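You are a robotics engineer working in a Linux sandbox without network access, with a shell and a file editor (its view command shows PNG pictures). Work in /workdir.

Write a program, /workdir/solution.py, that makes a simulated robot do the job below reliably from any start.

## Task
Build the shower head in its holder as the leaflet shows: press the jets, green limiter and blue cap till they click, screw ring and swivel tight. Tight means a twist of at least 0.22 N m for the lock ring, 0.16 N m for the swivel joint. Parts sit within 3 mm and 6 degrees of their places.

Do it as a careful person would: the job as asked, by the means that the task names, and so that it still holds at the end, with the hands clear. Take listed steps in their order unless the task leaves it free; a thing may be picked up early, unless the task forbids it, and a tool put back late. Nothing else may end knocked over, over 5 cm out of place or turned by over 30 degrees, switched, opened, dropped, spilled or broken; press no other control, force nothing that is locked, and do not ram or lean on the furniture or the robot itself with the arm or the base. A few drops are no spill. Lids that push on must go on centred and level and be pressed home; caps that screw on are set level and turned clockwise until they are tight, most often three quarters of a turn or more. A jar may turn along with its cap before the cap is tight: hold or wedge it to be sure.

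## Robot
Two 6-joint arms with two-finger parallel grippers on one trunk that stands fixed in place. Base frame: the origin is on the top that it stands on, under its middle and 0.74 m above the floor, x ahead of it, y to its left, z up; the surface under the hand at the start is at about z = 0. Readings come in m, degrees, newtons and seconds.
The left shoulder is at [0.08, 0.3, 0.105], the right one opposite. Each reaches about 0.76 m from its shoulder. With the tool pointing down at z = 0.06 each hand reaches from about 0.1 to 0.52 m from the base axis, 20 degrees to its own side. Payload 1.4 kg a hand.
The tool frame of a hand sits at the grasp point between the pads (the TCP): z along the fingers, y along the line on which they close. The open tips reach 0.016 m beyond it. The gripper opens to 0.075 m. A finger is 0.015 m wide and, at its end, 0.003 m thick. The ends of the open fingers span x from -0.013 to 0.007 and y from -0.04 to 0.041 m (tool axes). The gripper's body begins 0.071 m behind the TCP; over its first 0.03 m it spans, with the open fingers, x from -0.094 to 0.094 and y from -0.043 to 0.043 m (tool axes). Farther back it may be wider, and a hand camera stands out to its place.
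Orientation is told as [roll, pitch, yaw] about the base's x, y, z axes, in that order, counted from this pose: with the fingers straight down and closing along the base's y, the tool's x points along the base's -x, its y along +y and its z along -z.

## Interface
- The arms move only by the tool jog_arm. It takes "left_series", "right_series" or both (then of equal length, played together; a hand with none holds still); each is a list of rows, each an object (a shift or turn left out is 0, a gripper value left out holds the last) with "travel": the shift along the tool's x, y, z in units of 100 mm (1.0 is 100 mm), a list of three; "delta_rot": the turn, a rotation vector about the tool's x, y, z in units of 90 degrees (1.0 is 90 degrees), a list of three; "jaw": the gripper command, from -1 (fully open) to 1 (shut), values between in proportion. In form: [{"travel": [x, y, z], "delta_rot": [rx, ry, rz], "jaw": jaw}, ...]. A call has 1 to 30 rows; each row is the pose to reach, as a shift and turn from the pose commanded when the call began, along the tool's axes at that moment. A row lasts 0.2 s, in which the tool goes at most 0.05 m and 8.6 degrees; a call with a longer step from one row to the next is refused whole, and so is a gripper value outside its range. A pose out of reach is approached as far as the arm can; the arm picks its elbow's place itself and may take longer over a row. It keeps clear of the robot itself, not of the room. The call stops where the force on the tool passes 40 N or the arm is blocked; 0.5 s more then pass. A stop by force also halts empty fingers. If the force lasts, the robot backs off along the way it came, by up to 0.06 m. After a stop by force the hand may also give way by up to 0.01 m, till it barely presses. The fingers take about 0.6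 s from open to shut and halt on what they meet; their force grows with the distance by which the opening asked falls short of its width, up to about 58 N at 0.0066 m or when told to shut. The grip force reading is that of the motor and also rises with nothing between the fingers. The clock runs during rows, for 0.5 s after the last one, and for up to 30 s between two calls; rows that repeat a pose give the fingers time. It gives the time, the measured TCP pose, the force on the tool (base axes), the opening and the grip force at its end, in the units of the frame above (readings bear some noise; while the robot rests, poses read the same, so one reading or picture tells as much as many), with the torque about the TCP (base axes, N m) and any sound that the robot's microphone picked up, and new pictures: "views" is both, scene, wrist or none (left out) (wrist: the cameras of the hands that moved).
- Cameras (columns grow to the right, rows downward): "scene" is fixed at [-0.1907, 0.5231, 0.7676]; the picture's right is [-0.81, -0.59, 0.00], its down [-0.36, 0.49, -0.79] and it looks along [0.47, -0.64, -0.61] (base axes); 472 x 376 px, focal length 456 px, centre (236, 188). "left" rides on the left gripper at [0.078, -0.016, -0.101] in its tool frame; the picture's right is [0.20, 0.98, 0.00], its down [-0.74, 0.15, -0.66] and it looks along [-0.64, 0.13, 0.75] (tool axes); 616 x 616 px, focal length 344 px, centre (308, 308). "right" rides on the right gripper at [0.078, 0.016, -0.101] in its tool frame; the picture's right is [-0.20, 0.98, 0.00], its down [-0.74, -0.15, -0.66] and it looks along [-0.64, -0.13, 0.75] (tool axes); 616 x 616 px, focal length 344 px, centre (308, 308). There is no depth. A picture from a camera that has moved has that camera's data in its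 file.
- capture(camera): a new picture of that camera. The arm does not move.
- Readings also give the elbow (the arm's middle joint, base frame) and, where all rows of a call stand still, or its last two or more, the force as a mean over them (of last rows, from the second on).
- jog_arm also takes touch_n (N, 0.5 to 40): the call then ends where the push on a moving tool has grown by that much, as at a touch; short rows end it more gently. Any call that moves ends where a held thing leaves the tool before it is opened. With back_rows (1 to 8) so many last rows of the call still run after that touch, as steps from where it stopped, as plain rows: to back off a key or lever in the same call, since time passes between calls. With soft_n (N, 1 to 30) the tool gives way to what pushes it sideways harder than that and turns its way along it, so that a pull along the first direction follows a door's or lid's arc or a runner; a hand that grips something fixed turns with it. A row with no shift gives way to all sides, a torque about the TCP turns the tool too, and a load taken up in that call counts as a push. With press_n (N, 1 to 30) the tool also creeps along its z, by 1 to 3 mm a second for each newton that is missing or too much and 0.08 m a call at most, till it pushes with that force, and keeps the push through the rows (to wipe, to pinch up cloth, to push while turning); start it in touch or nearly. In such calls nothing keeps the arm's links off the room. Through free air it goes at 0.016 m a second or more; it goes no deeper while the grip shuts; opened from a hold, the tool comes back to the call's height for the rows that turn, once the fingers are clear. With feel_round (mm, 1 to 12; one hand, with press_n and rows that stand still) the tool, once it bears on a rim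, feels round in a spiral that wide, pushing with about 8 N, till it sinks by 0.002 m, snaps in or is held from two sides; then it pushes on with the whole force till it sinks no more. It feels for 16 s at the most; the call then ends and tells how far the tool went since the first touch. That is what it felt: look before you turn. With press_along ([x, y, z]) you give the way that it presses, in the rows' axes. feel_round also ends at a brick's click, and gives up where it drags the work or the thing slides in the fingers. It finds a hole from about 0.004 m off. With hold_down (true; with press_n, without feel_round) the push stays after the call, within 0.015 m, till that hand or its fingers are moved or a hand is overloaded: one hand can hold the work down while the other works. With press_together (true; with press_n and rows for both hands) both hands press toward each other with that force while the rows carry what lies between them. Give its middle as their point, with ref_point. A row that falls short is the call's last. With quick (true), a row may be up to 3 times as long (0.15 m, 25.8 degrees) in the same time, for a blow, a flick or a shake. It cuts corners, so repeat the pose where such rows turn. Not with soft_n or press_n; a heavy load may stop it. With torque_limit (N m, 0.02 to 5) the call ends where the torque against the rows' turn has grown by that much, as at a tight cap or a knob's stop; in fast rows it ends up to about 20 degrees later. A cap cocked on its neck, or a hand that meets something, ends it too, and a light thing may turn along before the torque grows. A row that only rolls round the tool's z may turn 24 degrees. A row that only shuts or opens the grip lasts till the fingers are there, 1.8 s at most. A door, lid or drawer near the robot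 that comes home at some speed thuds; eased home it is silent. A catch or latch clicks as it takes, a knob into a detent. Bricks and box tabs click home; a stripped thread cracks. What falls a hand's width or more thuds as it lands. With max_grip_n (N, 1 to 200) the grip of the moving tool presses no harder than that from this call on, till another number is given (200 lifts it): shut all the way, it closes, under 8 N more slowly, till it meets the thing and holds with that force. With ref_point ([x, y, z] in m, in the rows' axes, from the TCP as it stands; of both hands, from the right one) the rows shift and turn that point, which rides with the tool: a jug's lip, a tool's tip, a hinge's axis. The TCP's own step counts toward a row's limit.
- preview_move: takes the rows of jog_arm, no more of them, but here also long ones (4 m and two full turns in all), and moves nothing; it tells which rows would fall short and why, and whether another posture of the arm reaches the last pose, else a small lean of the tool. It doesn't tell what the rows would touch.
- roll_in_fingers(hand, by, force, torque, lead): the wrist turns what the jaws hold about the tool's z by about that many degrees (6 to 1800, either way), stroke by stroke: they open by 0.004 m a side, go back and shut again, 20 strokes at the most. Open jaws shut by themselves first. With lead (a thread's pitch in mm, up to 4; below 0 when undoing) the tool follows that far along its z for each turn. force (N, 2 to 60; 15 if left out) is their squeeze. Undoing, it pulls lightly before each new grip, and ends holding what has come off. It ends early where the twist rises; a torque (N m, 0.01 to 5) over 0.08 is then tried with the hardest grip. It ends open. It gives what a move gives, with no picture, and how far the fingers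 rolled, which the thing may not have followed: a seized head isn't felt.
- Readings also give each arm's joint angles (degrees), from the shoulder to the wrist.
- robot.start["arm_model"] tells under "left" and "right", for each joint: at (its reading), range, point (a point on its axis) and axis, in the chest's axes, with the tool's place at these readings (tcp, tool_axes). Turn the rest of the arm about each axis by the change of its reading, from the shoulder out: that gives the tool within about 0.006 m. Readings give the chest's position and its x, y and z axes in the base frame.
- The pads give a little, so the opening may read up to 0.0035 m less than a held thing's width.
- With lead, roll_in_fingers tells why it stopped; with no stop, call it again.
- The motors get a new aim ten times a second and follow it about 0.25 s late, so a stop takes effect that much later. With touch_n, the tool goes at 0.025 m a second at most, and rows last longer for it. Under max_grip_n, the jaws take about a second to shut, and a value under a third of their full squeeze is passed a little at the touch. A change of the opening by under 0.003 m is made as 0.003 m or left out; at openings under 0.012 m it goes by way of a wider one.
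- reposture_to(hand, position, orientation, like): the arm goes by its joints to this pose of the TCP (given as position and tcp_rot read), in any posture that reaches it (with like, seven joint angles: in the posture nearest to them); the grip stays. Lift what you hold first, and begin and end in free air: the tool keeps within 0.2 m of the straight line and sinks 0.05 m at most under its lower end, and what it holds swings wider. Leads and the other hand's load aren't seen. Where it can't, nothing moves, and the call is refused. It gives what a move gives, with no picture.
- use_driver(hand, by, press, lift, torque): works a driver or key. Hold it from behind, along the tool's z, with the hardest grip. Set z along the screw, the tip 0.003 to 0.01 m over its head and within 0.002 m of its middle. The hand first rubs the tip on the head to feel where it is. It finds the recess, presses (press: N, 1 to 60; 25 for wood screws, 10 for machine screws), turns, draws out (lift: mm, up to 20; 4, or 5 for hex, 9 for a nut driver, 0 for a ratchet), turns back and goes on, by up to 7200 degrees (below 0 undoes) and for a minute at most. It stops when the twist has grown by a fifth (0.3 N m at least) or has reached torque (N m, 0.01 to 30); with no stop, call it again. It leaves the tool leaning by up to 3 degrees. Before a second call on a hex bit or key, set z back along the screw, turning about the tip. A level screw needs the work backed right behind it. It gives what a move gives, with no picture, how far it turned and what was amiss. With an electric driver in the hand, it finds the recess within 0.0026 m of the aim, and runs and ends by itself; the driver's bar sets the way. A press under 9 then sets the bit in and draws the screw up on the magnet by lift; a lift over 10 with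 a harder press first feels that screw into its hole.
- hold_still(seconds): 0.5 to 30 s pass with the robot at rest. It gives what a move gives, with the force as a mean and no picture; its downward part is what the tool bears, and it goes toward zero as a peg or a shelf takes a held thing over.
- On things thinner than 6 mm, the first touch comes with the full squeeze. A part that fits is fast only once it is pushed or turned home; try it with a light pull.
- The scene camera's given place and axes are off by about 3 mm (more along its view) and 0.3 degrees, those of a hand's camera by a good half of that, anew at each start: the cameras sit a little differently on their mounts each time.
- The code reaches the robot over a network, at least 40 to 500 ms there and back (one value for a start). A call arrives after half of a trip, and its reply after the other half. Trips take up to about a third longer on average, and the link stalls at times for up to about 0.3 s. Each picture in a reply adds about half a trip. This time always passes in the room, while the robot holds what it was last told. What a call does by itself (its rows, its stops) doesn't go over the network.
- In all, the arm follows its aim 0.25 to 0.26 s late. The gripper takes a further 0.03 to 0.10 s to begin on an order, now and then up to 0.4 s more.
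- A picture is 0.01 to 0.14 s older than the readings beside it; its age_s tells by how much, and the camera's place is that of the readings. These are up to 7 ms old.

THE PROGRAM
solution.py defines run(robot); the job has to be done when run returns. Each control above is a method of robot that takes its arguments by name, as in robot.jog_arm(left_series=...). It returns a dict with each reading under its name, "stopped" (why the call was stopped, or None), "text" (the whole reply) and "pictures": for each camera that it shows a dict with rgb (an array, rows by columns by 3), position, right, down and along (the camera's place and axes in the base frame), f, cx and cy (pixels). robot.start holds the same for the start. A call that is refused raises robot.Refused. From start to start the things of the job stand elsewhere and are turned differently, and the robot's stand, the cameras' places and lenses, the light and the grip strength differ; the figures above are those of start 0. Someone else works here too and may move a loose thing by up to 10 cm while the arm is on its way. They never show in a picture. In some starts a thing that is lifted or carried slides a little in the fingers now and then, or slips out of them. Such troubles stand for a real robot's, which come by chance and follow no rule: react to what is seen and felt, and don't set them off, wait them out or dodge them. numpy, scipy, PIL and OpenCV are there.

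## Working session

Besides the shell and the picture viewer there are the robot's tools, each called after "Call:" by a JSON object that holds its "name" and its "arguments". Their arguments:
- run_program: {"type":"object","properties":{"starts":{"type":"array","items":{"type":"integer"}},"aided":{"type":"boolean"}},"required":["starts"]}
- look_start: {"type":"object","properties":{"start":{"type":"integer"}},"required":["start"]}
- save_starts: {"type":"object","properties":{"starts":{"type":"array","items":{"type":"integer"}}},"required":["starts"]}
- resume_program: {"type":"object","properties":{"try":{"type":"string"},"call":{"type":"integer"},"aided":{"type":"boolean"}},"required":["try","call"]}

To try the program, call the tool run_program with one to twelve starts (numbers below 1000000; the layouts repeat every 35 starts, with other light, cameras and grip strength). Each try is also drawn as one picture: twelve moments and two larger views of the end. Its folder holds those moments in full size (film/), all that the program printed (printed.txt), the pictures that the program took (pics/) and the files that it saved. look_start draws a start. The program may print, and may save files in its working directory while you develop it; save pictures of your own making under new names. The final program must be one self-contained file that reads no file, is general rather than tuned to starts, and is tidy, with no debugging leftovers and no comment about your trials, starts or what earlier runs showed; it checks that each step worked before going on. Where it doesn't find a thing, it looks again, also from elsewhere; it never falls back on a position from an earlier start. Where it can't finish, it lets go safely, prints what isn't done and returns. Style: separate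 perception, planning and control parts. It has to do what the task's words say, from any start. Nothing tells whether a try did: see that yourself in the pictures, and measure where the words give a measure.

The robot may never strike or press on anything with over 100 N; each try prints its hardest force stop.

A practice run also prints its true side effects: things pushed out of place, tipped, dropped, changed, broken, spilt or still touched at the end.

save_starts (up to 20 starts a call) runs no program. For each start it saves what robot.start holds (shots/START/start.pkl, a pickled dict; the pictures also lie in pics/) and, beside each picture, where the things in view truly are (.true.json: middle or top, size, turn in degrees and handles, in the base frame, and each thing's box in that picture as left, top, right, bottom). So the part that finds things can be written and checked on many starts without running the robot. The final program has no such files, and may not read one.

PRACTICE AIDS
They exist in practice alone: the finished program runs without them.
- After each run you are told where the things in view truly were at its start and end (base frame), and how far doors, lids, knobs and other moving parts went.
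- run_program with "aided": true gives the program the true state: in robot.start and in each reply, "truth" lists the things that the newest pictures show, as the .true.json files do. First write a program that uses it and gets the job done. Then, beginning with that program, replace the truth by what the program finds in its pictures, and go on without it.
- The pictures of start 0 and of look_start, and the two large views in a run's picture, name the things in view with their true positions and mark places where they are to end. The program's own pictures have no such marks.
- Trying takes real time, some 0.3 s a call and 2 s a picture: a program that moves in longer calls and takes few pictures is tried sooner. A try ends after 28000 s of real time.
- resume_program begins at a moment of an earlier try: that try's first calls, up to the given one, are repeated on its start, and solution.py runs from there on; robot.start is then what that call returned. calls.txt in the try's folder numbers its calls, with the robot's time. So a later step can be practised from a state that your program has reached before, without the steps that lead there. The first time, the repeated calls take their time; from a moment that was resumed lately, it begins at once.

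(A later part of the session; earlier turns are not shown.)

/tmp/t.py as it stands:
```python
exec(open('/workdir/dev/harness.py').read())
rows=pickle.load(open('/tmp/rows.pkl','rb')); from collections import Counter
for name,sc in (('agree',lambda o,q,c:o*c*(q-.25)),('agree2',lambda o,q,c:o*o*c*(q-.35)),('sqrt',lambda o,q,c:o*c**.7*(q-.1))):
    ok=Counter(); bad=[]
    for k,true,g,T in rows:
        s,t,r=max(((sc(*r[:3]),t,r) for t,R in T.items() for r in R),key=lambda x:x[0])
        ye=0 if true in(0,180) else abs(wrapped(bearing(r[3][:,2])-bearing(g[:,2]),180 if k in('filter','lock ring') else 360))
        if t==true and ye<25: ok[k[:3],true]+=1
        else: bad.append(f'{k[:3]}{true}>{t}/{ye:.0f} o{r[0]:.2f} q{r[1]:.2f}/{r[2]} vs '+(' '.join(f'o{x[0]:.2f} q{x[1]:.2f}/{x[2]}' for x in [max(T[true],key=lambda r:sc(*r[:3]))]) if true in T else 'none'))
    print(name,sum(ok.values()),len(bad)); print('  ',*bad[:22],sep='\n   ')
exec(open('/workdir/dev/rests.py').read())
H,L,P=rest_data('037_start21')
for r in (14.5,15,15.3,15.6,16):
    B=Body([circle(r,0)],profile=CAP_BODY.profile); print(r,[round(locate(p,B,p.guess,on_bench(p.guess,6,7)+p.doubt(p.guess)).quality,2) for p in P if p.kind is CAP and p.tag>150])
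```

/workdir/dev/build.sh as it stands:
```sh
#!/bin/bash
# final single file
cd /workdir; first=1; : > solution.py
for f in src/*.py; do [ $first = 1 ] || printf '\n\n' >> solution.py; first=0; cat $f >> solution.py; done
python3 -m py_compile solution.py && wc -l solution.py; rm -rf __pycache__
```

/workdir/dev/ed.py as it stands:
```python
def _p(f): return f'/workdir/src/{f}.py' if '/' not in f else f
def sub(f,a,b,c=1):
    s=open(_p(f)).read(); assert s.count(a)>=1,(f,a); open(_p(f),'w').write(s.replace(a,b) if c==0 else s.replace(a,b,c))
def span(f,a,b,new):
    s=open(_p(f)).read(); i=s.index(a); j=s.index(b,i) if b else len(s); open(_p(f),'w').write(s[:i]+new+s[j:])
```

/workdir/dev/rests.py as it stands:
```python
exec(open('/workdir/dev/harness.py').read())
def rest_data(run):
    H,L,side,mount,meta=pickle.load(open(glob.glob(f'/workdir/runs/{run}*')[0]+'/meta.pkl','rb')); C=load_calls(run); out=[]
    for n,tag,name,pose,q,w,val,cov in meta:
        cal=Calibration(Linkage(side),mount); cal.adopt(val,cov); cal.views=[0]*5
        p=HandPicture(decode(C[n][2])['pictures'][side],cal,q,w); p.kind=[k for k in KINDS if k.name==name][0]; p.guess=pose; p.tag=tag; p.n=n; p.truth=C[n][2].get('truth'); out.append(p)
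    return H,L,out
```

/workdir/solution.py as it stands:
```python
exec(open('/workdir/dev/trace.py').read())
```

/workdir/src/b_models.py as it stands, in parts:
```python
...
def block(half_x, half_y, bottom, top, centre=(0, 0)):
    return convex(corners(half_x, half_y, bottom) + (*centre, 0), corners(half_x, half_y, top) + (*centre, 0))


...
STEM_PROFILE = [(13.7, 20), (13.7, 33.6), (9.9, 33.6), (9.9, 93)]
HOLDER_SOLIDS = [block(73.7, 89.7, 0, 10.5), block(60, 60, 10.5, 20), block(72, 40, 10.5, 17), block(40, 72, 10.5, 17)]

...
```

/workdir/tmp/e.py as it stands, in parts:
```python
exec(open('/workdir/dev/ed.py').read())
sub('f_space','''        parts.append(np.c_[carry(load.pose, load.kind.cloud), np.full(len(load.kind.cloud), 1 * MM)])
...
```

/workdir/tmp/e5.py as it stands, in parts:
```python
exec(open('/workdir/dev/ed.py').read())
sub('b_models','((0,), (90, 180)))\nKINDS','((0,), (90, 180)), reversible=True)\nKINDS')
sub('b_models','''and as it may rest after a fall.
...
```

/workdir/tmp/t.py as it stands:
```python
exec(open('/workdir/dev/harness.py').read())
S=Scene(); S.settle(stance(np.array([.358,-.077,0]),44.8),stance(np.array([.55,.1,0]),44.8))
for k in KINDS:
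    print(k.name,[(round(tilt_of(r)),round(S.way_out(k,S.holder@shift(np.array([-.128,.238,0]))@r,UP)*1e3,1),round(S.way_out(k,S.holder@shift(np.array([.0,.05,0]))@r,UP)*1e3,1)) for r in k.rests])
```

```bash
cd /workdir; cat src/j_fit.py
```

```text
# =============================================================================
# Control: putting a part in
# =============================================================================

FRICTION_TWIST = 0.23  # N m: the most that the joints' friction adds to the twist that is read


class Fitting:
    """One step of the leaflet, from the moment that a hand holds the part.

    mark is the plate's pose as the hand has last seen it; held and yaw tell how the hand comes at the part.
    """

    def __init__(self, hand, step):
        self.hand, self.step, self.scene, self.planner = hand, step, hand.scene, hand.planner
        self.mark, self.entry, self.held = self.scene.holder @ self.scene.plate, None, None
        self.offset, self.yaw, self.height = np.zeros(3), 0.0, step.free
        self.part = Thing(step.kind, self.mark @ shift(step.spot + UP * step.home))
        self.hover = self.planner.hover_height(step)
        self.left, self.fast = False, step.fixing == "rest"
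        hand.sounds.clear()

    def part_pose(self, height, turn=0.0):
        return stance(carry(self.mark, self.step.spot) + self.offset + UP * height, self.yaw + turn)

    def tool_pose(self, height, turn=0.0):
        return self.part_pose(height, turn) @ inverse(self.held)

    def foot(self):
        """Where the foot of the held part is, from the middle of its place at the level of the bench."""
        return (self.hand.pose @ self.held)[:3, 3] - carry(self.mark, self.step.spot)

    def plan_on(self, held, entry):
        self.held, self.entry, self.offset = held, entry, np.zeros(3)
        self.yaw = entry.yaw + wrapped(bearing(self.mark[:, 0]) - bearing(self.scene.holder[:, 0]))

    # ---- looking

    def sight_mark(self, picture):
        """Finds the plate, which has some play in the holder, by what the part is to be lined up with."""
        seen = self.hand.calibrate(picture)
        holder, doubt = (self.scene.holder, picture.doubt(self.scene.holder)) if seen is None else (seen, 0)
        body, at = self.step.guide
        guide = Estimate(body, holder @ self.scene.plate @ at, spread((0.6, 0.6, 0.1), (0.05, 0.05, 0.6)) + doubt)
        found = guide.refine(picture, [screen for screen in self.hand.screens()[1:] if screen[0] is not body], 0.4)
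        if not found and seen is None:
            return
        top = UP * max(self.step.mouth - at[2, 3], 0)
        place = carry(guide.pose, top) - UP * at[2, 3] - top
        self.mark = stance(place, bearing((guide.pose if body is PLATE else holder @ self.scene.plate)[:, 0]))
        if found and seen is not None and body in (PLATE, STEM):
            plate = inverse(stance(holder[:3, 3], bearing(holder[:, 0]))) @ self.mark
            self.scene.plate = between(self.scene.plate, stance(plate[:3, 3] * (1, 1, 0), bearing(plate[:, 0])), 0.5)

    def look_from_near(self, tool, body, pose, shunned=()):
        """A picture of a body on the holder from near a tool pose."""
        joints = self.planner.vantage(self.hand, tool, body, pose, shunned)
        self.hand.travel(self.hand.joints_for(tool) if joints is None else joints)
        picture = self.hand.picture()
        if self.hand.load:
            self.hand.watch_load(picture)
        self.sight_mark(picture)
        return picture

    def in_place(self):
        """Looks whether the part sits in its place, fast or not, and notes how high."""
        step, hand, tried = self.step, self.hand, []
        least = 0.45 if step.kind.colour == "pale" else 0.6
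        if self.part not in self.scene.built:
            self.scene.built.append(self.part)
        for _ in range(3):
            near = hand.pose if self.left else self.tool_pose(self.hover)
            picture = self.look_from_near(near, step.kind.body, self.part.pose, tried)
            tried.append(hand.joints)
            expected = self.mark @ shift(step.spot + UP * (step.home if self.fast else self.height))
            part = Estimate(step.kind.body, expected, spread((0.7, 0.7, 2.5), (1, 1, 2)))
            screens = [screen for screen in self.scene.screens() if screen[0] is not part.body]
            shown = picture.shows(carry(inverse(picture.pose) @ expected, step.kind.cloud)).mean() > 0.5
            if shown and part.refine(picture, screens, least) and part.match.count > 20:
                self.height = (part.pose - self.mark)[2, 3]
                if step.home - 2.5 * MM < self.height < (step.home if self.fast else step.free) + 2.5 * MM:
                    return True
        self.scene.built.remove(self.part)
        self.scene.upset.add(step.kind)
        hand.survey(picture)
        if step.kind.bored:
            self.look_on_stem(picture)
        return False

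    def look_on_stem(self, picture):
        """Notes the part as loose if it hangs on the stem, too high or turned."""
        kind, doubt = self.step.kind, spread((1, 1, 3), (3, 3, 5)) + picture.doubt(self.mark)
        poses = [self.mark @ stance(UP * height, yaw) for height in np.arange(self.step.free + 4 * MM, 0.1, 8 * MM)
                 for yaw in (range(0, 90, 10) if kind.square else (0,))]
        match = max((locate(picture, kind.body, pose, doubt, self.scene.screens()) for pose in poses),
                    key=lambda match: match.quality * (match.count > 40))
        pose = picture.pose @ match.pose
        if match.quality > 0.55 and (pose - self.mark)[2, 3] > self.step.free + 2 * MM:
            self.scene.note(Thing(kind, pose, 100, propped=True))

    # ---- putting in

    def line_up(self):
        """Carries the part over its place and measures both."""
        hand, (body, at) = self.hand, self.step.guide
        for count in range(4):
            entry = self.planner.entry(hand, self.step, hand.load.pose)
            if not entry:
                raise Trouble(f"the {self.step.kind.name} can't be put in as it is held")
            self.plan_on(hand.load.pose, entry)
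            if count == 0:
                self.look_from_near(self.tool_pose(self.hover), body, self.mark @ at)
                continue
            hand.travel(hand.joints_for(self.tool_pose(self.hover)))
            if hand.watch_load(hand.picture()) < 0.45 and self.step.kind.square:
                raise Trouble(f"the {self.step.kind.name} sits askew in the fingers")
            if tilt_of(hand.pose @ hand.load.pose) < 4:
                break
        self.plan_on(hand.load.pose, self.entry)

    def enter(self):
        """Dips the part at its place and around it till it passes the rim."""
        hand, step = self.hand, self.step
        depth = min(6 * MM, step.mouth - step.free + 2 * MM)
        rings = [radius * MM * out for radius, count in ((0, 3), (1.1, 6), (2.2, 10))
                 for out in spokes(np.arange(count) * math.tau / count)]
        hand.move_straight(self.tool_pose(step.mouth + 9 * MM))
        trailing = np.zeros(3)
        for aside in rings:
            self.offset = aside - trailing
            hand.glide_down(self.tool_pose(step.mouth - depth), depth + 5 * MM)
            foot = self.foot()
            if foot[2] < step.mouth - min(3.2 * MM, step.mouth - step.free - 1.2 * MM) or self.clicked():
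                self.offset = foot * (1, 1, 0)
                return
            trailing = trailing + 0.5 * (foot - aside) * (1, 1, 0)
            if length(trailing) > 5 * MM:
                break
        if self.foot()[2] > step.mouth + 5 * MM:
            hand.take_as_inverted()
        self.offset = np.zeros(3)
        raise Trouble(f"the {step.kind.name} doesn't go in")

    def lower(self):
        """Slides the part down as far as it goes freely."""
        hand, step = self.hand, self.step
        if self.foot()[2] > step.free + 6 * MM:
            hand.move_straight(self.tool_pose(step.free + 4 * MM))
        for depth, turn in ((2, 0), (4, 3), (4, -3), (6, 0)):
            if self.foot()[2] < step.free + 1.2 * MM:
                return
            hand.send(hand.aims_for([hand.joints_for(self.tool_pose(step.free - depth * MM, turn))] * 2))
        if self.foot()[2] > step.free + 2.5 * MM:
            raise Trouble(f"the {step.kind.name} sticks on its way down")

    def leave(self):
        """Opens the fingers and goes up till they are clear of the part."""
        hand, step = self.hand, self.step
        hand.let_go()
        self.left = True
        hand.rise(UP * (self.hover - step.home + (0.01 if step.spot.any() else -0.01)))

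    def put_in(self):
        step = self.step
        self.line_up()
        try:
            self.enter()
            self.lower()
        except Trouble:
            self.hand.move_straight(self.tool_pose(self.hover))
            raise
        if step.fixing == "snap":
            self.push(range(9, 25, 3))
        elif step.fixing == "screw":
            self.turn(self.foot()[2], self.entry.stroke)
        self.leave()
        self.fast |= step.fixing == "snap" and self.clicked()

    # ---- making fast

    def come_down(self, way):
        """Brings the empty hand down to the part in its place, for holding or for pressing it."""
        hand = self.hand
        hold, entry = self.planner.best_hold(hand, self.step, way)
        hand.opening = hold.width and opened(hold.width)
        self.plan_on(hold.pose, entry)
        above = self.tool_pose(self.height + 0.025)
        hand.travel(hand.joints_for(above))
        picture, kind = hand.picture(), self.step.kind
        self.sight_mark(picture)
        part = Estimate(kind.body, self.part_pose(self.height), spread((1, 1, 1), (0.5, 0.5, 1)))
        if part.refine(picture, [screen for screen in self.scene.screens() if screen[0] is not kind.body]):
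            self.mark = shift((part.pose - self.part_pose(self.height))[:3, 3]) @ self.mark
        hand.move_straight(self.tool_pose(self.height + 0.008))
        hand.approach(self.tool_pose(self.height))

    def secure(self):
        if self.step.fixing == "screw":
            self.screw()
        else:
            self.press_from_above()

    def clicked(self):
        return any("snap" in sound or "click" in sound for sound in self.hand.sounds)

    def push(self, forces):
        """Pushes straight down, harder each time, till the part clicks."""
        hand = self.hand
        joints, point = hand.joints, carry(self.mark, self.step.spot) + UP * self.step.free
        for force in forces:
            if self.clicked() or not hand.send([hand.pressing_down(joints, point, force)] * 2):
                break

    def press_from_above(self):
        """Presses the part with the tips of the shut fingers."""
        hand = self.hand
        self.come_down(pressing)
        hand.glide_down(self.tool_pose(self.height - 6 * MM), 0.006)
        self.push(range(12, 37, 4))
        hand.relax()
        hand.rise(UP * 0.03)
        hand.grip(opened(self.step.kind.grip_width))
        self.fast = self.clicked()

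    def screw(self):
        """Turns the part clockwise, stroke by stroke, till it is tight."""
        hand, step = self.hand, self.step
        self.come_down(holding)
        to_go = (self.height - step.home) / PITCH * 360 + 450
        while to_go > 0:
            hand.shut_on(Load(step.kind, self.held, step.kind.grip_width))
            self.offset = self.foot() * (1, 1, 0)
            turned, self.fast = self.turn(self.foot()[2], self.entry.stroke)
            if self.fast:
                return self.leave()
            to_go -= turned
            self.height, self.offset = max(self.height - PITCH * turned / 360, step.home), np.zeros(3)
            hand.let_go()
            way_back = [self.tool_pose(self.height + 3 * MM, -turn) for turn in np.r_[turned:0:-10, 0]]
            hand.follow([hand.joints_for(pose) for pose in way_back])
            hand.approach(self.tool_pose(self.height), 0.003)
        self.pull_off()
        raise Trouble(f"the {step.kind.name} doesn't get tight")

    def pull_off(self):
        """Tries the part with a light pull. If it comes, it hasn't taken the thread; a ring is then upside down."""
        hand, kind = self.hand, self.step.kind
        hand.shut_on(Load(kind, self.held, kind.grip_width))
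        before = self.foot()[2]
        hand.move_straight(self.tool_pose(before + 0.018))
        if self.foot()[2] < before + 0.011:
            return self.leave()
        self.scene.built.remove(self.part)
        self.left = False
        hand.move_straight(self.tool_pose(self.hover))
        hand.take_as_inverted()

    def turn(self, height, stroke):
        """One stroke under a light push; gives how far the hand turned and whether the part is tight."""
        hand = self.hand

        def aims(turns):
            goals = [hand.joints_for(self.tool_pose(height - PITCH * turn / 360, -turn)) for turn in turns]
            return [hand.pushing(aim, self.part_pose(height)[:3, 3], -3 * UP) for aim in hand.aims_for(goals)]

        def turned():
            return wrapped(self.yaw - bearing((hand.pose @ self.held)[:, 0]))

        if hand.send(aims(range(5, stroke + 1, 5)), torque_limit=0.17):
            return turned(), False
        self.offset, twists, widths = self.foot() * (1, 1, 0), [], []
        for turn in np.arange(turned() + 2, stroke + 6, 2):
            hand.send(aims([turn]) * 2)
            twists.append(hand.torque[2])
            widths.append(hand.width)
            if twists[-1] > self.step.twist + FRICTION_TWIST:
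                return turned(), True
            rolling_off_corners = np.ptp(widths[-5:]) > 0.25 * MM
            if len(twists) > 5 and max(twists[-4:]) < 0.15 and not rolling_off_corners:
                break
        slipping = len(twists) > 20 and np.median(twists[-20:]) > self.step.twist + FRICTION_TWIST / 2
        return max(turned(), 10), slipping
```

```bash
cd /workdir; export OMP_NUM_THREADS=1; cp -r src old/v13; python3 - <<'EOF'
exec(open('/workdir/dev/ed.py').read())
sub('b_models','HOLDER_SOLIDS = [block(73.7, 89.7, 0, 10.5), block(60, 60, 10.5, 20), block(72, 40, 10.5, 17), block(40, 72, 10.5, 17)]','HOLDER_SOLIDS = [block(73.7, 89.7, -5, 10.5), block(60, 60, -5, 20), block(72, 40, -5, 17), block(40, 72, -5, 17)]')
EOF
python3 tmp/t.py; dev/build.sh
```

```text
jet [(0, 0.0, np.float64(18.5)), (104, 0.0, np.float64(18.5)), (58, 0.0, np.float64(18.5)), (180, 0.0, np.float64(18.5))]
spreader [(0, 0.0, np.float64(18.5))]
shell [(0, 0.0, np.float64(18.5))]
lock ring [(0, 0.0, np.float64(18.5)), (90, 0.0, np.float64(18.5)), (180, 0.0, np.float64(18.5))]
limiter [(0, 0.0, np.float64(18.5)), (90, 0.0, np.float64(18.5)), (65, 0.0, np.float64(18.5)), (180, 0.0, np.float64(18.5))]
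swivel [(0, 0.0, np.float64(18.5)), (92, 0.0, np.float64(18.5)), (180, 0.0, np.float64(18.5))]
filter [(0, 0.0, np.float64(18.5)), (90, 0.0, np.float64(18.5)), (180, 0.0, np.float64(18.5))]
cap [(0, 0.0, np.float64(18.5)), (90, 0.0, np.float64(18.5)), (180, 0.0, np.float64(18.5))]
2589 solution.py
```

Call:
{"name": "run_program", "arguments": {"starts": [92,93,94,95,96,97,98,99,100,101,102,104]}}

```text
start 92: the program ran to its end; ended at 1025 s after 425 calls; force stops 0; side effects: none; picture: runs/056_start92/film.png
truly, at the start (base frame, m): water spreader middle [0.298, 0.085, 0.007], turned -3.0 degrees; back shell middle [0.356, -0.454, 0.024], turned -69.0 degrees; grit filter middle [0.357, -0.088, 0.011], turned -87.0 degrees; jet insert middle [0.135, -0.251, 0.01], turned 163.0 degrees; jet insert middle [0.218, -0.393, 0.01], turned -101.0 degrees; jet insert middle [0.266, -0.094, 0.01], turned 3.0 degrees; jet insert middle [0.174, -0.145, 0.01], turned 151.0 degrees; lock ring middle [0.155, -0.499, 0.006], turned 64.0 degrees; flow limiter middle [0.414, -0.157, 0.008], turned -43.0 degrees; swivel joint middle [0.213, -0.568, 0.016], turned -15.0 degrees; dust cap middle [0.474, 0.048, 0.009], turned -39.0 degrees; shower face plate middle [0.31, -0.258, 0.053], turned -90.0 degrees; leaflet middle [0.57, -0.208, 0.133], turned -88.0 degrees
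truly, at the end (base frame, m): back shell middle [0.31, -0.258, 0.044], turned -1.0 degrees; grit filter middle [0.31, -0.259, 0.137], turned -112.0 degrees; lock ring middle [0.31, -0.258, 0.074], turned 164.0 degrees; swivel joint middle [0.31, -0.258, 0.111], turned -100.0 degrees; dust cap middle [0.31, -0.258, 0.142], turned -112.0 degrees
Trying again: the jet has been moved.
The shower head is built.

start 93: the program ran to its end; ended at 1044 s after 465 calls; force stops 0; side effects: none; picture: runs/056_start93/film.png
truly, at the start (base frame, m): water spreader middle [0.356, 0.068, 0.007], turned 94.0 degrees; back shell middle [0.397, -0.425, 0.024], turned -108.0 degrees; grit filter middle [0.211, 0.072, 0.011], turned -91.0 degrees; jet insert middle [0.205, -0.186, 0.01], turned -51.0 degrees; jet insert middle [0.35, 0.267, 0.01], turned 108.0 degrees; jet insert middle [0.447, -0.016, 0.01], turned -75.0 degrees; jet insert middle [0.364, 0.212, 0.01], turned 90.0 degrees; lock ring middle [0.181, -0.114, 0.006], turned -162.0 degrees; flow limiter middle [0.472, -0.235, 0.008], turned -78.0 degrees; swivel joint middle [0.374, -0.255, 0.016], turned -8.0 degrees; dust cap middle [0.271, 0.054, 0.009], turned -155.0 degrees; shower face plate middle [0.36, -0.108, 0.053], turned -90.0 degrees; leaflet middle [0.625, -0.146, 0.133], turned -83.0 degrees
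truly, at the end (base frame, m): back shell middle [0.359, -0.108, 0.044], turned -91.0 degrees; jet insert middle [0.394, -0.075, 0.023], turned -47.0 degrees; jet insert middle [0.326, -0.074, 0.023], turned 71.0 degrees; jet insert middle [0.326, -0.142, 0.023], turned -79.0 degrees; lock ring middle [0.36, -0.108, 0.074], turned -145.0 degrees; swivel joint middle [0.36, -0.108, 0.111], turned -127.0 degrees; dust cap middle [0.36, -0.108, 0.142], turned 175.0 degrees
The shower head is built.

start 94: the program ran to its end; ended at 1210 s after 492 calls; force stops 0; side effects: none; picture: runs/056_start94/film.png
truly, at the start (base frame, m): water spreader middle [0.195, 0.231, 0.007], turned 116.0 degrees; back shell middle [0.351, -0.406, 0.024], turned 96.0 degrees; grit filter middle [0.186, -0.074, 0.011], turned 63.0 degrees; jet insert middle [0.491, -0.04, 0.01], turned -164.0 degrees; jet insert middle [0.485, -0.113, 0.01], turned -68.0 degrees; jet insert middle [0.502, 0.028, 0.01], turned -88.0 degrees; jet insert middle [0.409, 0.119, 0.01], turned 166.0 degrees; lock ring middle [0.236, -0.134, 0.006], turned -161.0 degrees; flow limiter middle [0.151, -0.146, 0.008], turned -104.0 degrees; swivel joint middle [0.287, -0.267, 0.016], turned 70.0 degrees; dust cap middle [0.251, 0.106, 0.009], turned -26.0 degrees; shower face plate middle [0.36, -0.108, 0.053], turned -90.0 degrees; leaflet middle [0.645, -0.217, 0.133], turned -89.0 degrees
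truly, at the end (base frame, m): water spreader middle [0.359, -0.108, 0.041], turned 16.0 degrees; back shell middle [0.359, -0.108, 0.044], turned 179.0 degrees; grit filter middle [0.36, -0.109, 0.137], turned 33.0 degrees; lock ring middle [0.36, -0.108, 0.074], turned -126.0 degrees; swivel joint middle [0.36, -0.108, 0.111], turned -113.0 degrees; dust cap middle [0.36, -0.108, 0.142], turned -55.0 degrees
Trying again: the jet can't be put in as it is held.
Trying again: the jet has been moved.
Trying again: the lock ring slipped out of the fingers.
The shower head is built.

start 95: the program ran to its end; ended at 1040 s after 436 calls; force stops 0; side effects: none; picture: runs/056_start95/film.png
truly, at the start (base frame, m): water spreader middle [0.265, -0.174, 0.007], turned -88.0 degrees; back shell middle [0.637, -0.333, 0.024], turned -94.0 degrees; grit filter middle [0.268, -0.052, 0.011], turned 167.0 degrees; jet insert middle [0.572, -0.106, 0.01], turned 116.0 degrees; jet insert middle [0.326, 0.042, 0.01], turned 87.0 degrees; jet insert middle [0.238, 0.069, 0.01], turned 133.0 degrees; jet insert middle [0.137, -0.152, 0.01], turned -136.0 degrees; lock ring middle [0.479, -0.229, 0.006], turned 98.0 degrees; flow limiter middle [0.355, -0.423, 0.008], turned 113.0 degrees; swivel joint middle [0.443, -0.303, 0.016], turned -5.0 degrees; dust cap middle [0.106, 0.024, 0.009], turned -6.0 degrees; shower face plate middle [0.402, -0.105, 0.053], turned -45.0 degrees; leaflet middle [0.61, 0.078, 0.133], turned -46.0 degrees
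truly, at the end (base frame, m): water spreader middle [0.402, -0.105, 0.041], turned -98.0 degrees; back shell middle [0.402, -0.105, 0.044], turned -46.0 degrees; grit filter middle [0.402, -0.105, 0.137], turned 158.0 degrees; jet insert middle [0.402, -0.057, 0.023], turned -97.0 degrees; lock ring middle [0.402, -0.105, 0.074], turned 168.0 degrees; flow limiter middle [0.402, -0.105, 0.096], turned 163.0 degrees; swivel joint middle [0.402, -0.105, 0.111], turned -78.0 degrees; dust cap middle [0.402, -0.105, 0.142], turned -30.0 degrees
The shower head is built.

start 96: the program ran to its end; ended at 1135 s after 436 calls; force stops 0; side effects: none; picture: runs/056_start96/film.png
truly, at the start (base frame, m): water spreader middle [0.172, -0.019, 0.007], turned 134.0 degrees; back shell middle [0.471, -0.357, 0.024], turned -13.0 degrees; jet insert middle [0.432, 0.047, 0.01], turned -16.0 degrees; jet insert middle [0.326, 0.243, 0.01], turned 33.0 degrees; jet insert middle [0.211, -0.132, 0.01], turned 112.0 degrees; jet insert middle [0.212, 0.126, 0.01], turned 71.0 degrees; lock ring middle [0.233, -0.221, 0.006], turned -122.0 degrees; flow limiter middle [0.263, -0.502, 0.008], turned 0.0 degrees; swivel joint middle [0.294, -0.335, 0.016], turned -79.0 degrees; dust cap middle [0.325, 0.172, 0.009], turned 31.0 degrees; shower face plate middle [0.36, -0.108, 0.053], turned -90.0 degrees; leaflet middle [0.587, -0.011, 0.133], turned -87.0 degrees
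truly, at the end (base frame, m): water spreader middle [0.36, -0.109, 0.041], turned 83.0 degrees; back shell middle [0.359, -0.108, 0.044], turned -1.0 degrees; grit filter middle [0.361, -0.108, 0.137], turned -174.0 degrees; jet insert middle [0.393, -0.143, 0.023], turned 33.0 degrees; jet insert middle [0.394, -0.075, 0.023], turned 93.0 degrees; jet insert middle [0.326, -0.074, 0.023], turned 118.0 degrees; lock ring middle [0.36, -0.108, 0.074], turned -57.0 degrees; flow limiter middle [0.36, -0.108, 0.096], turned 79.0 degrees; swivel joint middle [0.36, -0.108, 0.111], turned -94.0 degrees; dust cap middle [0.36, -0.108, 0.142], turned 1.0 degrees
The shower head is built.

start 97: the program ran to its end; ended at 1052 s after 472 calls; force stops 0; side effects: none; picture: runs/056_start97/film.png
truly, at the start (base frame, m): water spreader middle [0.399, 0.087, 0.007], turned 8.0 degrees; back shell middle [0.453, -0.33, 0.024], turned 79.0 degrees; grit filter middle [0.256, 0.24, 0.011], turned -107.0 degrees; jet insert middle [0.446, 0.3, 0.01], turned 128.0 degrees; jet insert middle [0.33, 0.239, 0.01], turned 26.0 degrees; jet insert middle [0.211, -0.191, 0.01], turned 147.0 degrees; jet insert middle [0.156, -0.209, 0.01], turned 62.0 degrees; lock ring middle [0.155, -0.03, 0.006], turned -40.0 degrees; flow limiter middle [0.444, -0.065, 0.008], turned 6.0 degrees; swivel joint middle [0.426, -0.165, 0.016], turned 104.0 degrees; dust cap middle [0.216, 0.133, 0.009], turned -35.0 degrees; shower face plate middle [0.31, -0.058, 0.053], turned -90.0 degrees; leaflet middle [0.59, 0.032, 0.133], turned -91.0 degrees
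truly, at the end (base frame, m): back shell middle [0.309, -0.059, 0.044], turned 89.0 degrees; lock ring middle [0.31, -0.058, 0.074], turned -14.0 degrees; swivel joint middle [0.31, -0.058, 0.111], turned -61.0 degrees; dust cap middle [0.31, -0.058, 0.142], turned -37.0 degrees
Trying again: the swivel isn't where it was seen.
The shower head is built.

start 98: the program ran to its end; ended at 1218 s after 440 calls; force stops 0; side effects: none; picture: runs/056_start98/film.png
truly, at the start (base frame, m): water spreader middle [0.498, 0.118, 0.007], turned 94.0 degrees; back shell middle [0.324, -0.341, 0.024], turned 83.0 degrees; grit filter middle [0.318, 0.098, 0.011], turned -14.0 degrees; jet insert middle [0.344, 0.043, 0.01], turned -10.0 degrees; jet insert middle [0.434, -0.091, 0.01], turned -140.0 degrees; jet insert middle [0.435, 0.017, 0.01], turned 68.0 degrees; jet insert middle [0.208, -0.034, 0.01], turned -73.0 degrees; lock ring middle [0.152, -0.188, 0.006], turned -22.0 degrees; flow limiter middle [0.427, -0.177, 0.008], turned 53.0 degrees; swivel joint middle [0.204, -0.284, 0.016], turned 19.0 degrees; dust cap middle [0.248, 0.162, 0.009], turned 142.0 degrees; shower face plate middle [0.31, -0.158, 0.053], turned -90.0 degrees; leaflet middle [0.592, -0.2, 0.133], turned -89.0 degrees
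truly, at the end (base frame, m): water spreader middle [0.309, -0.158, 0.041], turned 6.0 degrees; back shell middle [0.31, -0.158, 0.044], turned 89.0 degrees; grit filter middle [0.31, -0.159, 0.137], turned -44.0 degrees; jet insert middle [0.275, -0.192, 0.023], turned -152.0 degrees; jet insert middle [0.276, -0.124, 0.023], turned -45.0 degrees; jet insert middle [0.343, -0.193, 0.023], turned -88.0 degrees; jet insert middle [0.344, -0.125, 0.023], turned -104.0 degrees; lock ring middle [0.31, -0.158, 0.074], turned 53.0 degrees; flow limiter middle [0.31, -0.158, 0.096], turned 70.0 degrees; swivel joint middle [0.31, -0.158, 0.111], turned -83.0 degrees
Trying again: the robot keeps the right arm from where it was sent.
Trying again: the swivel isn't where it was seen.
The shower head is built.

start 99: the program ran to its end; ended at 980 s after 444 calls; force stops 0; side effects: none; picture: runs/056_start99/film.png
truly, at the start (base frame, m): water spreader middle [0.509, 0.012, 0.007], turned 50.0 degrees; back shell middle [0.193, -0.489, 0.024], turned -68.0 degrees; grit filter middle [0.381, 0.085, 0.011], turned 145.0 degrees; jet insert middle [0.491, -0.219, 0.01], turned -25.0 degrees; jet insert middle [0.319, -0.033, 0.01], turned 29.0 degrees; jet insert middle [0.187, -0.137, 0.01], turned -113.0 degrees; jet insert middle [0.418, -0.019, 0.01], turned -109.0 degrees; lock ring middle [0.205, -0.016, 0.006], turned -128.0 degrees; flow limiter middle [0.246, -0.245, 0.008], turned 5.0 degrees; swivel joint middle [0.175, -0.214, 0.016], turned -102.0 degrees; dust cap middle [0.27, 0.071, 0.009], turned -51.0 degrees; shower face plate middle [0.36, -0.208, 0.053], turned -90.0 degrees; leaflet middle [0.641, -0.308, 0.133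], turned -86.0 degrees
truly, at the end (base frame, m): back shell middle [0.36, -0.208, 0.044], turned -1.0 degrees; grit filter middle [0.36, -0.208, 0.137], turned 118.0 degrees; jet insert middle [0.327, -0.174, 0.023], turned 82.0 degrees; jet insert middle [0.393, -0.243, 0.023], turned 89.0 degrees; jet insert middle [0.325, -0.242, 0.023], turned -96.0 degrees; lock ring middle [0.36, -0.208, 0.074], turned -121.0 degrees; swivel joint middle [0.36, -0.208, 0.111], turned -71.0 degrees; dust cap middle [0.36, -0.208, 0.142], turned -90.0 degrees
Trying again: the jet isn't where it was seen.
The shower head is built.

start 100: the program ran to its end; ended at 961 s after 429 calls; force stops 0; side effects: none; picture: runs/056_start100/film.png
truly, at the start (base frame, m): water spreader middle [0.536, 0.295, 0.007], turned 30.0 degrees; back shell middle [0.438, -0.251, 0.024], turned -86.0 degrees; grit filter middle [0.134, 0.041, 0.011], turned -138.0 degrees; jet insert middle [0.186, -0.004, 0.01], turned 64.0 degrees; jet insert middle [0.349, 0.146, 0.01], turned -167.0 degrees; jet insert middle [0.433, 0.125, 0.01], turned 47.0 degrees; jet insert middle [0.405, 0.262, 0.01], turned -147.0 degrees; lock ring middle [0.232, -0.294, 0.006], turned -26.0 degrees; flow limiter middle [0.263, -0.163, 0.008], turned 43.0 degrees; swivel joint middle [0.467, -0.073, 0.016], turned -10.0 degrees; dust cap middle [0.204, 0.376, 0.009], turned -143.0 degrees; shower face plate middle [0.36, -0.008, 0.053], turned -90.0 degrees; leaflet middle [0.618, -0.047, 0.133], turned -91.0 degrees
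truly, at the end (base frame, m): back shell middle [0.359, -0.008, 0.044], turned -91.0 degrees; lock ring middle [0.36, -0.008, 0.074], turned 94.0 degrees; swivel joint middle [0.36, -0.008, 0.111], turned -79.0 degrees; dust cap middle [0.36, -0.008, 0.142], turned 116.0 degrees
The shower head is built.

start 101: the program ran to its end; ended at 1294 s after 492 calls; force stops 0; side effects: none; picture: runs/056_start101/film.png
truly, at the start (base frame, m): water spreader middle [0.347, 0.126, 0.007], turned 54.0 degrees; back shell middle [0.495, -0.391, 0.024], turned -160.0 degrees; grit filter middle [0.343, 0.025, 0.011], turned 161.0 degrees; jet insert middle [0.236, 0.112, 0.01], turned -117.0 degrees; jet insert middle [0.466, -0.052, 0.01], turned -88.0 degrees; jet insert middle [0.296, 0.216, 0.01], turned 60.0 degrees; jet insert middle [0.107, 0.108, 0.01], turned 54.0 degrees; lock ring middle [0.456, 0.029, 0.006], turned -41.0 degrees; flow limiter middle [0.216, -0.467, 0.008], turned -37.0 degrees; dust cap middle [0.541, 0.201, 0.009], turned -47.0 degrees; shower face plate middle [0.36, -0.108, 0.053], turned -90.0 degrees; leaflet middle [0.612, -0.084, 0.133], turned -87.0 degrees
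truly, at the end (base frame, m): back shell middle [0.36, -0.108, 0.044], turned -91.0 degrees; lock ring middle [0.36, -0.108, 0.074], turned 10.0 degrees; swivel joint middle [0.36, -0.108, 0.111], turned -101.0 degrees; dust cap middle [0.36, -0.108, 0.142], turned -145.0 degrees
Trying again: the jet has been moved.
The shower head is built.

start 102: the program ran to its end; ended at 1587 s after 607 calls; force stops 0; side effects: none; picture: runs/056_start102/film.png
truly, at the start (base frame, m): water spreader middle [0.135, -0.087, 0.007], turned 129.0 degrees; back shell middle [0.458, -0.472, 0.024], turned -107.0 degrees; grit filter middle [0.29, 0.078, 0.011], turned -5.0 degrees; jet insert middle [0.343, 0.18, 0.01], turned -59.0 degrees; jet insert middle [0.292, 0.121, 0.01], turned 84.0 degrees; jet insert middle [0.476, -0.008, 0.01], turned -9.0 degrees; jet insert middle [0.403, 0.162, 0.01], turned 72.0 degrees; lock ring middle [0.349, 0.092, 0.006], turned -56.0 degrees; flow limiter middle [0.221, -0.045, 0.008], turned -43.0 degrees; swivel joint middle [0.174, -0.308, 0.016], turned -52.0 degrees; dust cap middle [0.458, 0.164, 0.009], turned -79.0 degrees; shower face plate middle [0.36, -0.108, 0.053], turned -90.0 degrees; leaflet middle [0.613, -0.15, 0.133], turned -87.0 degrees
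truly, at the end (base frame, m): back shell middle [0.36, -0.108, 0.044], turned -91.0 degrees; grit filter middle [0.36, -0.108, 0.137], turned -44.0 degrees; lock ring middle [0.36, -0.108, 0.074], turned 156.0 degrees; swivel joint middle [0.36, -0.108, 0.111], turned -89.0 degrees; dust cap middle [0.36, -0.108, 0.142], turned -178.0 degrees
Trying again: the lock ring slipped out of the fingers.
Trying again: the lock ring doesn't get tight.
Trying again: the lock ring slipped out of the fingers.
Trying again: the lock ring has been moved.
Trying again: the filter can't be put in as it is held.
The shower head is built.

start 104: the program ran to its end; ended at 1845 s after 723 calls; force stops 0; side effects: none; picture: runs/056_start104/film.png
truly, at the start (base frame, m): water spreader middle [0.221, 0.089, 0.007], turned 45.0 degrees; back shell middle [0.685, 0.094, 0.024], turned -90.0 degrees; grit filter middle [0.259, -0.118, 0.011], turned -22.0 degrees; jet insert middle [0.391, 0.135, 0.01], turned 47.0 degrees; jet insert middle [0.384, -0.107, 0.01], turned 4.0 degrees; jet insert middle [0.335, 0.123, 0.01], turned 100.0 degrees; jet insert middle [0.397, 0.003, 0.01], turned 11.0 degrees; lock ring middle [0.735, -0.034, 0.006], turned -127.0 degrees; flow limiter middle [0.62, 0.185, 0.008], turned -13.0 degrees; swivel joint middle [0.513, -0.127, 0.016], turned -165.0 degrees; dust cap middle [0.156, -0.078, 0.009], turned 20.0 degrees; shower face plate middle [0.508, 0.06, 0.053], turned 0.0 degrees; leaflet middle [0.591, 0.316, 0.133], turned 0.0 degrees
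truly, at the end (base frame, m): back shell middle [0.508, 0.06, 0.044], turned -91.0 degrees; lock ring middle [0.508, 0.06, 0.074], turned -50.0 degrees; swivel joint middle [0.508, 0.06, 0.111], turned 19.0 degrees; dust cap middle [0.508, 0.06, 0.142], turned 66.0 degrees
Trying again: the jet has been moved.
Trying again: the lock ring slipped out of the fingers.
Trying again: the lock ring slipped out of the fingers.
Trying again: the filter can't be put in as it is held.
The shower head is built.
```

View /workdir/runs/056_start98/film.png

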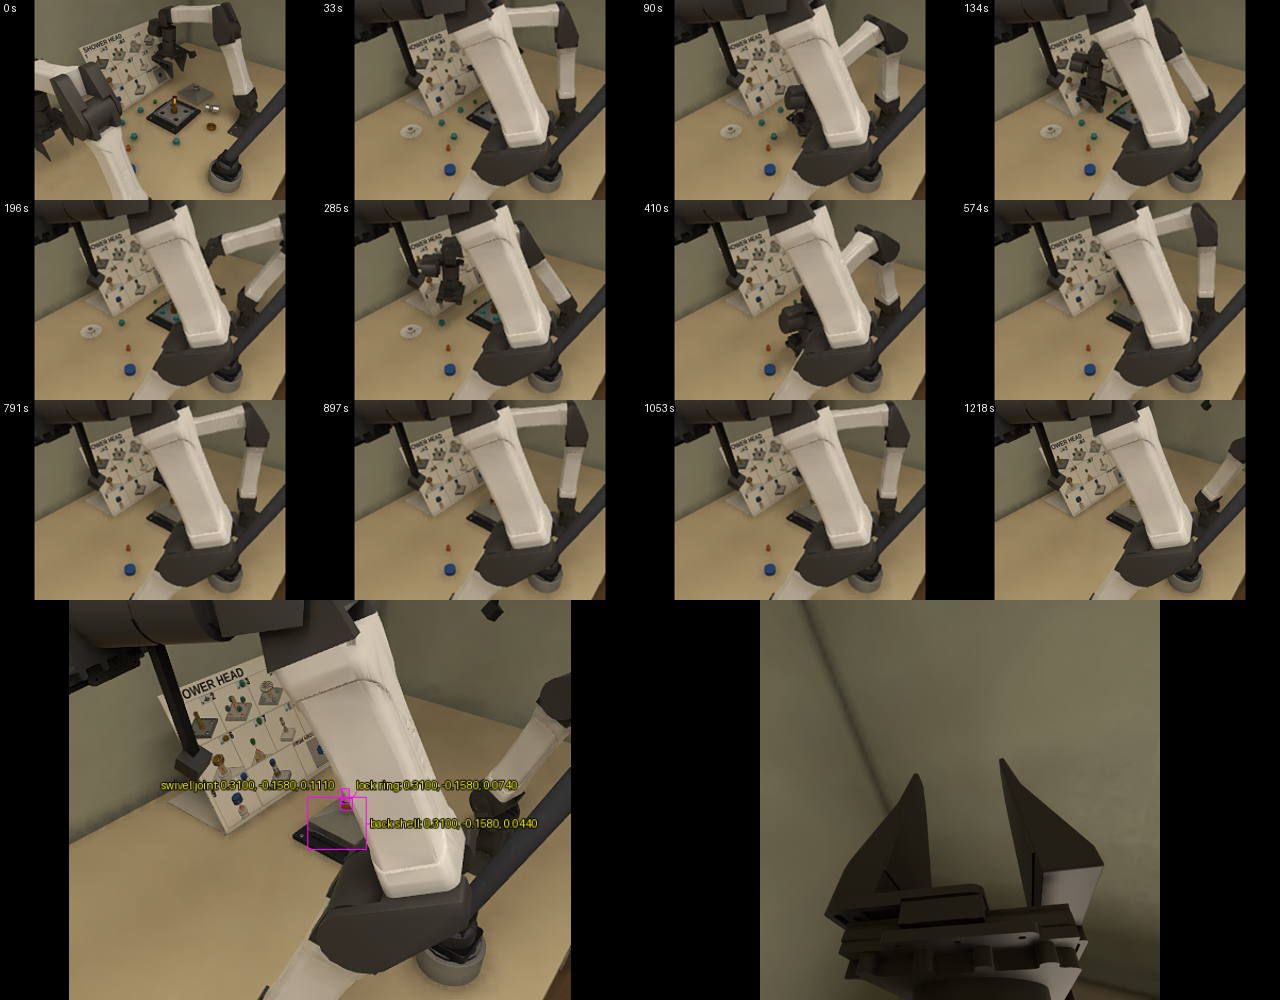

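```bash
cd /workdir; cp solution.py old/solution_v14_unaided12.py; ls runs/056_start98 runs/056_start98/film; ls runs/056_start98/pics | tail -8; tail -25 runs/056_start98/calls.txt | cut -c1-200
```

```text
runs/056_start98:
calls.txt
film
film.png
pics
printed.txt
solution.py

runs/056_start98/film:
00_0s.png
01_33s.png
02_90s.png
03_134s.png
04_196s.png
05_285s.png
06_410s.png
07_574s.png
08_791s.png
09_897s.png
10_1053s.png
11_1218s.png
481_right.json
481_right.png
482_right.json
482_right.png
483_right.json
483_right.png
492_right.json
492_right.png
416 1158.7 s jog_arm
417 1160.1 s jog_arm
418 1161.8 s jog_arm
419 1163.4 s jog_arm
420 1165.0 s jog_arm
421 1172.4 s jog_arm
422 1175.2 s jog_arm
423 1178.3 s jog_arm
424 1181.1 s jog_arm
425 1181.6 s capture
426 1184.0 s jog_arm
427 1186.7 s jog_arm
428 1191.9 s jog_arm
429 1194.1 s jog_arm
430 1196.0 s jog_arm
431 1199.3 s jog_arm
432 1202.5 s jog_arm
433 1203.9 s jog_arm
434 1205.3 s jog_arm
435 1206.7 s jog_arm
436 1208.3 s jog_arm
437 1210.1 s jog_arm
438 1211.7 s jog_arm
439 1214.4 s jog_arm
440 1218.1 s jog_arm
```

```bash
cd /workdir; cat > dev/ends.py <<'EOF'
"""dev: the last wrist picture of each try, cropped round the holder"""
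import sys,glob,json,cv2,numpy as np,re
ims=[]
for d in sorted(glob.glob(f'/workdir/runs/{sys.argv[1]}*'),key=lambda s:(len(s),s)):
    f=sorted(p for p in glob.glob(d+'/pics/*.png') if 'scene' not in p)[-1]
    im=cv2.imread(f); im=(255*(im/255.)**.7).astype(np.uint8)[::-1,::-1][60:580,50:570]
    im=np.ascontiguousarray(cv2.resize(im,(340,340),interpolation=cv2.INTER_AREA)); cv2.putText(im,d.split('_')[-1],(4,16),0,.55,(0,255,255),2); ims.append(im)
while len(ims)%4: ims.append(ims[0]*0)
cv2.imwrite('/workdir/tmp/a.png',np.vstack([np.hstack(ims[i:i+4]) for i in range(0,len(ims),4)]))
EOF
python3 dev/ends.py 056
```

```text
(no output)
```

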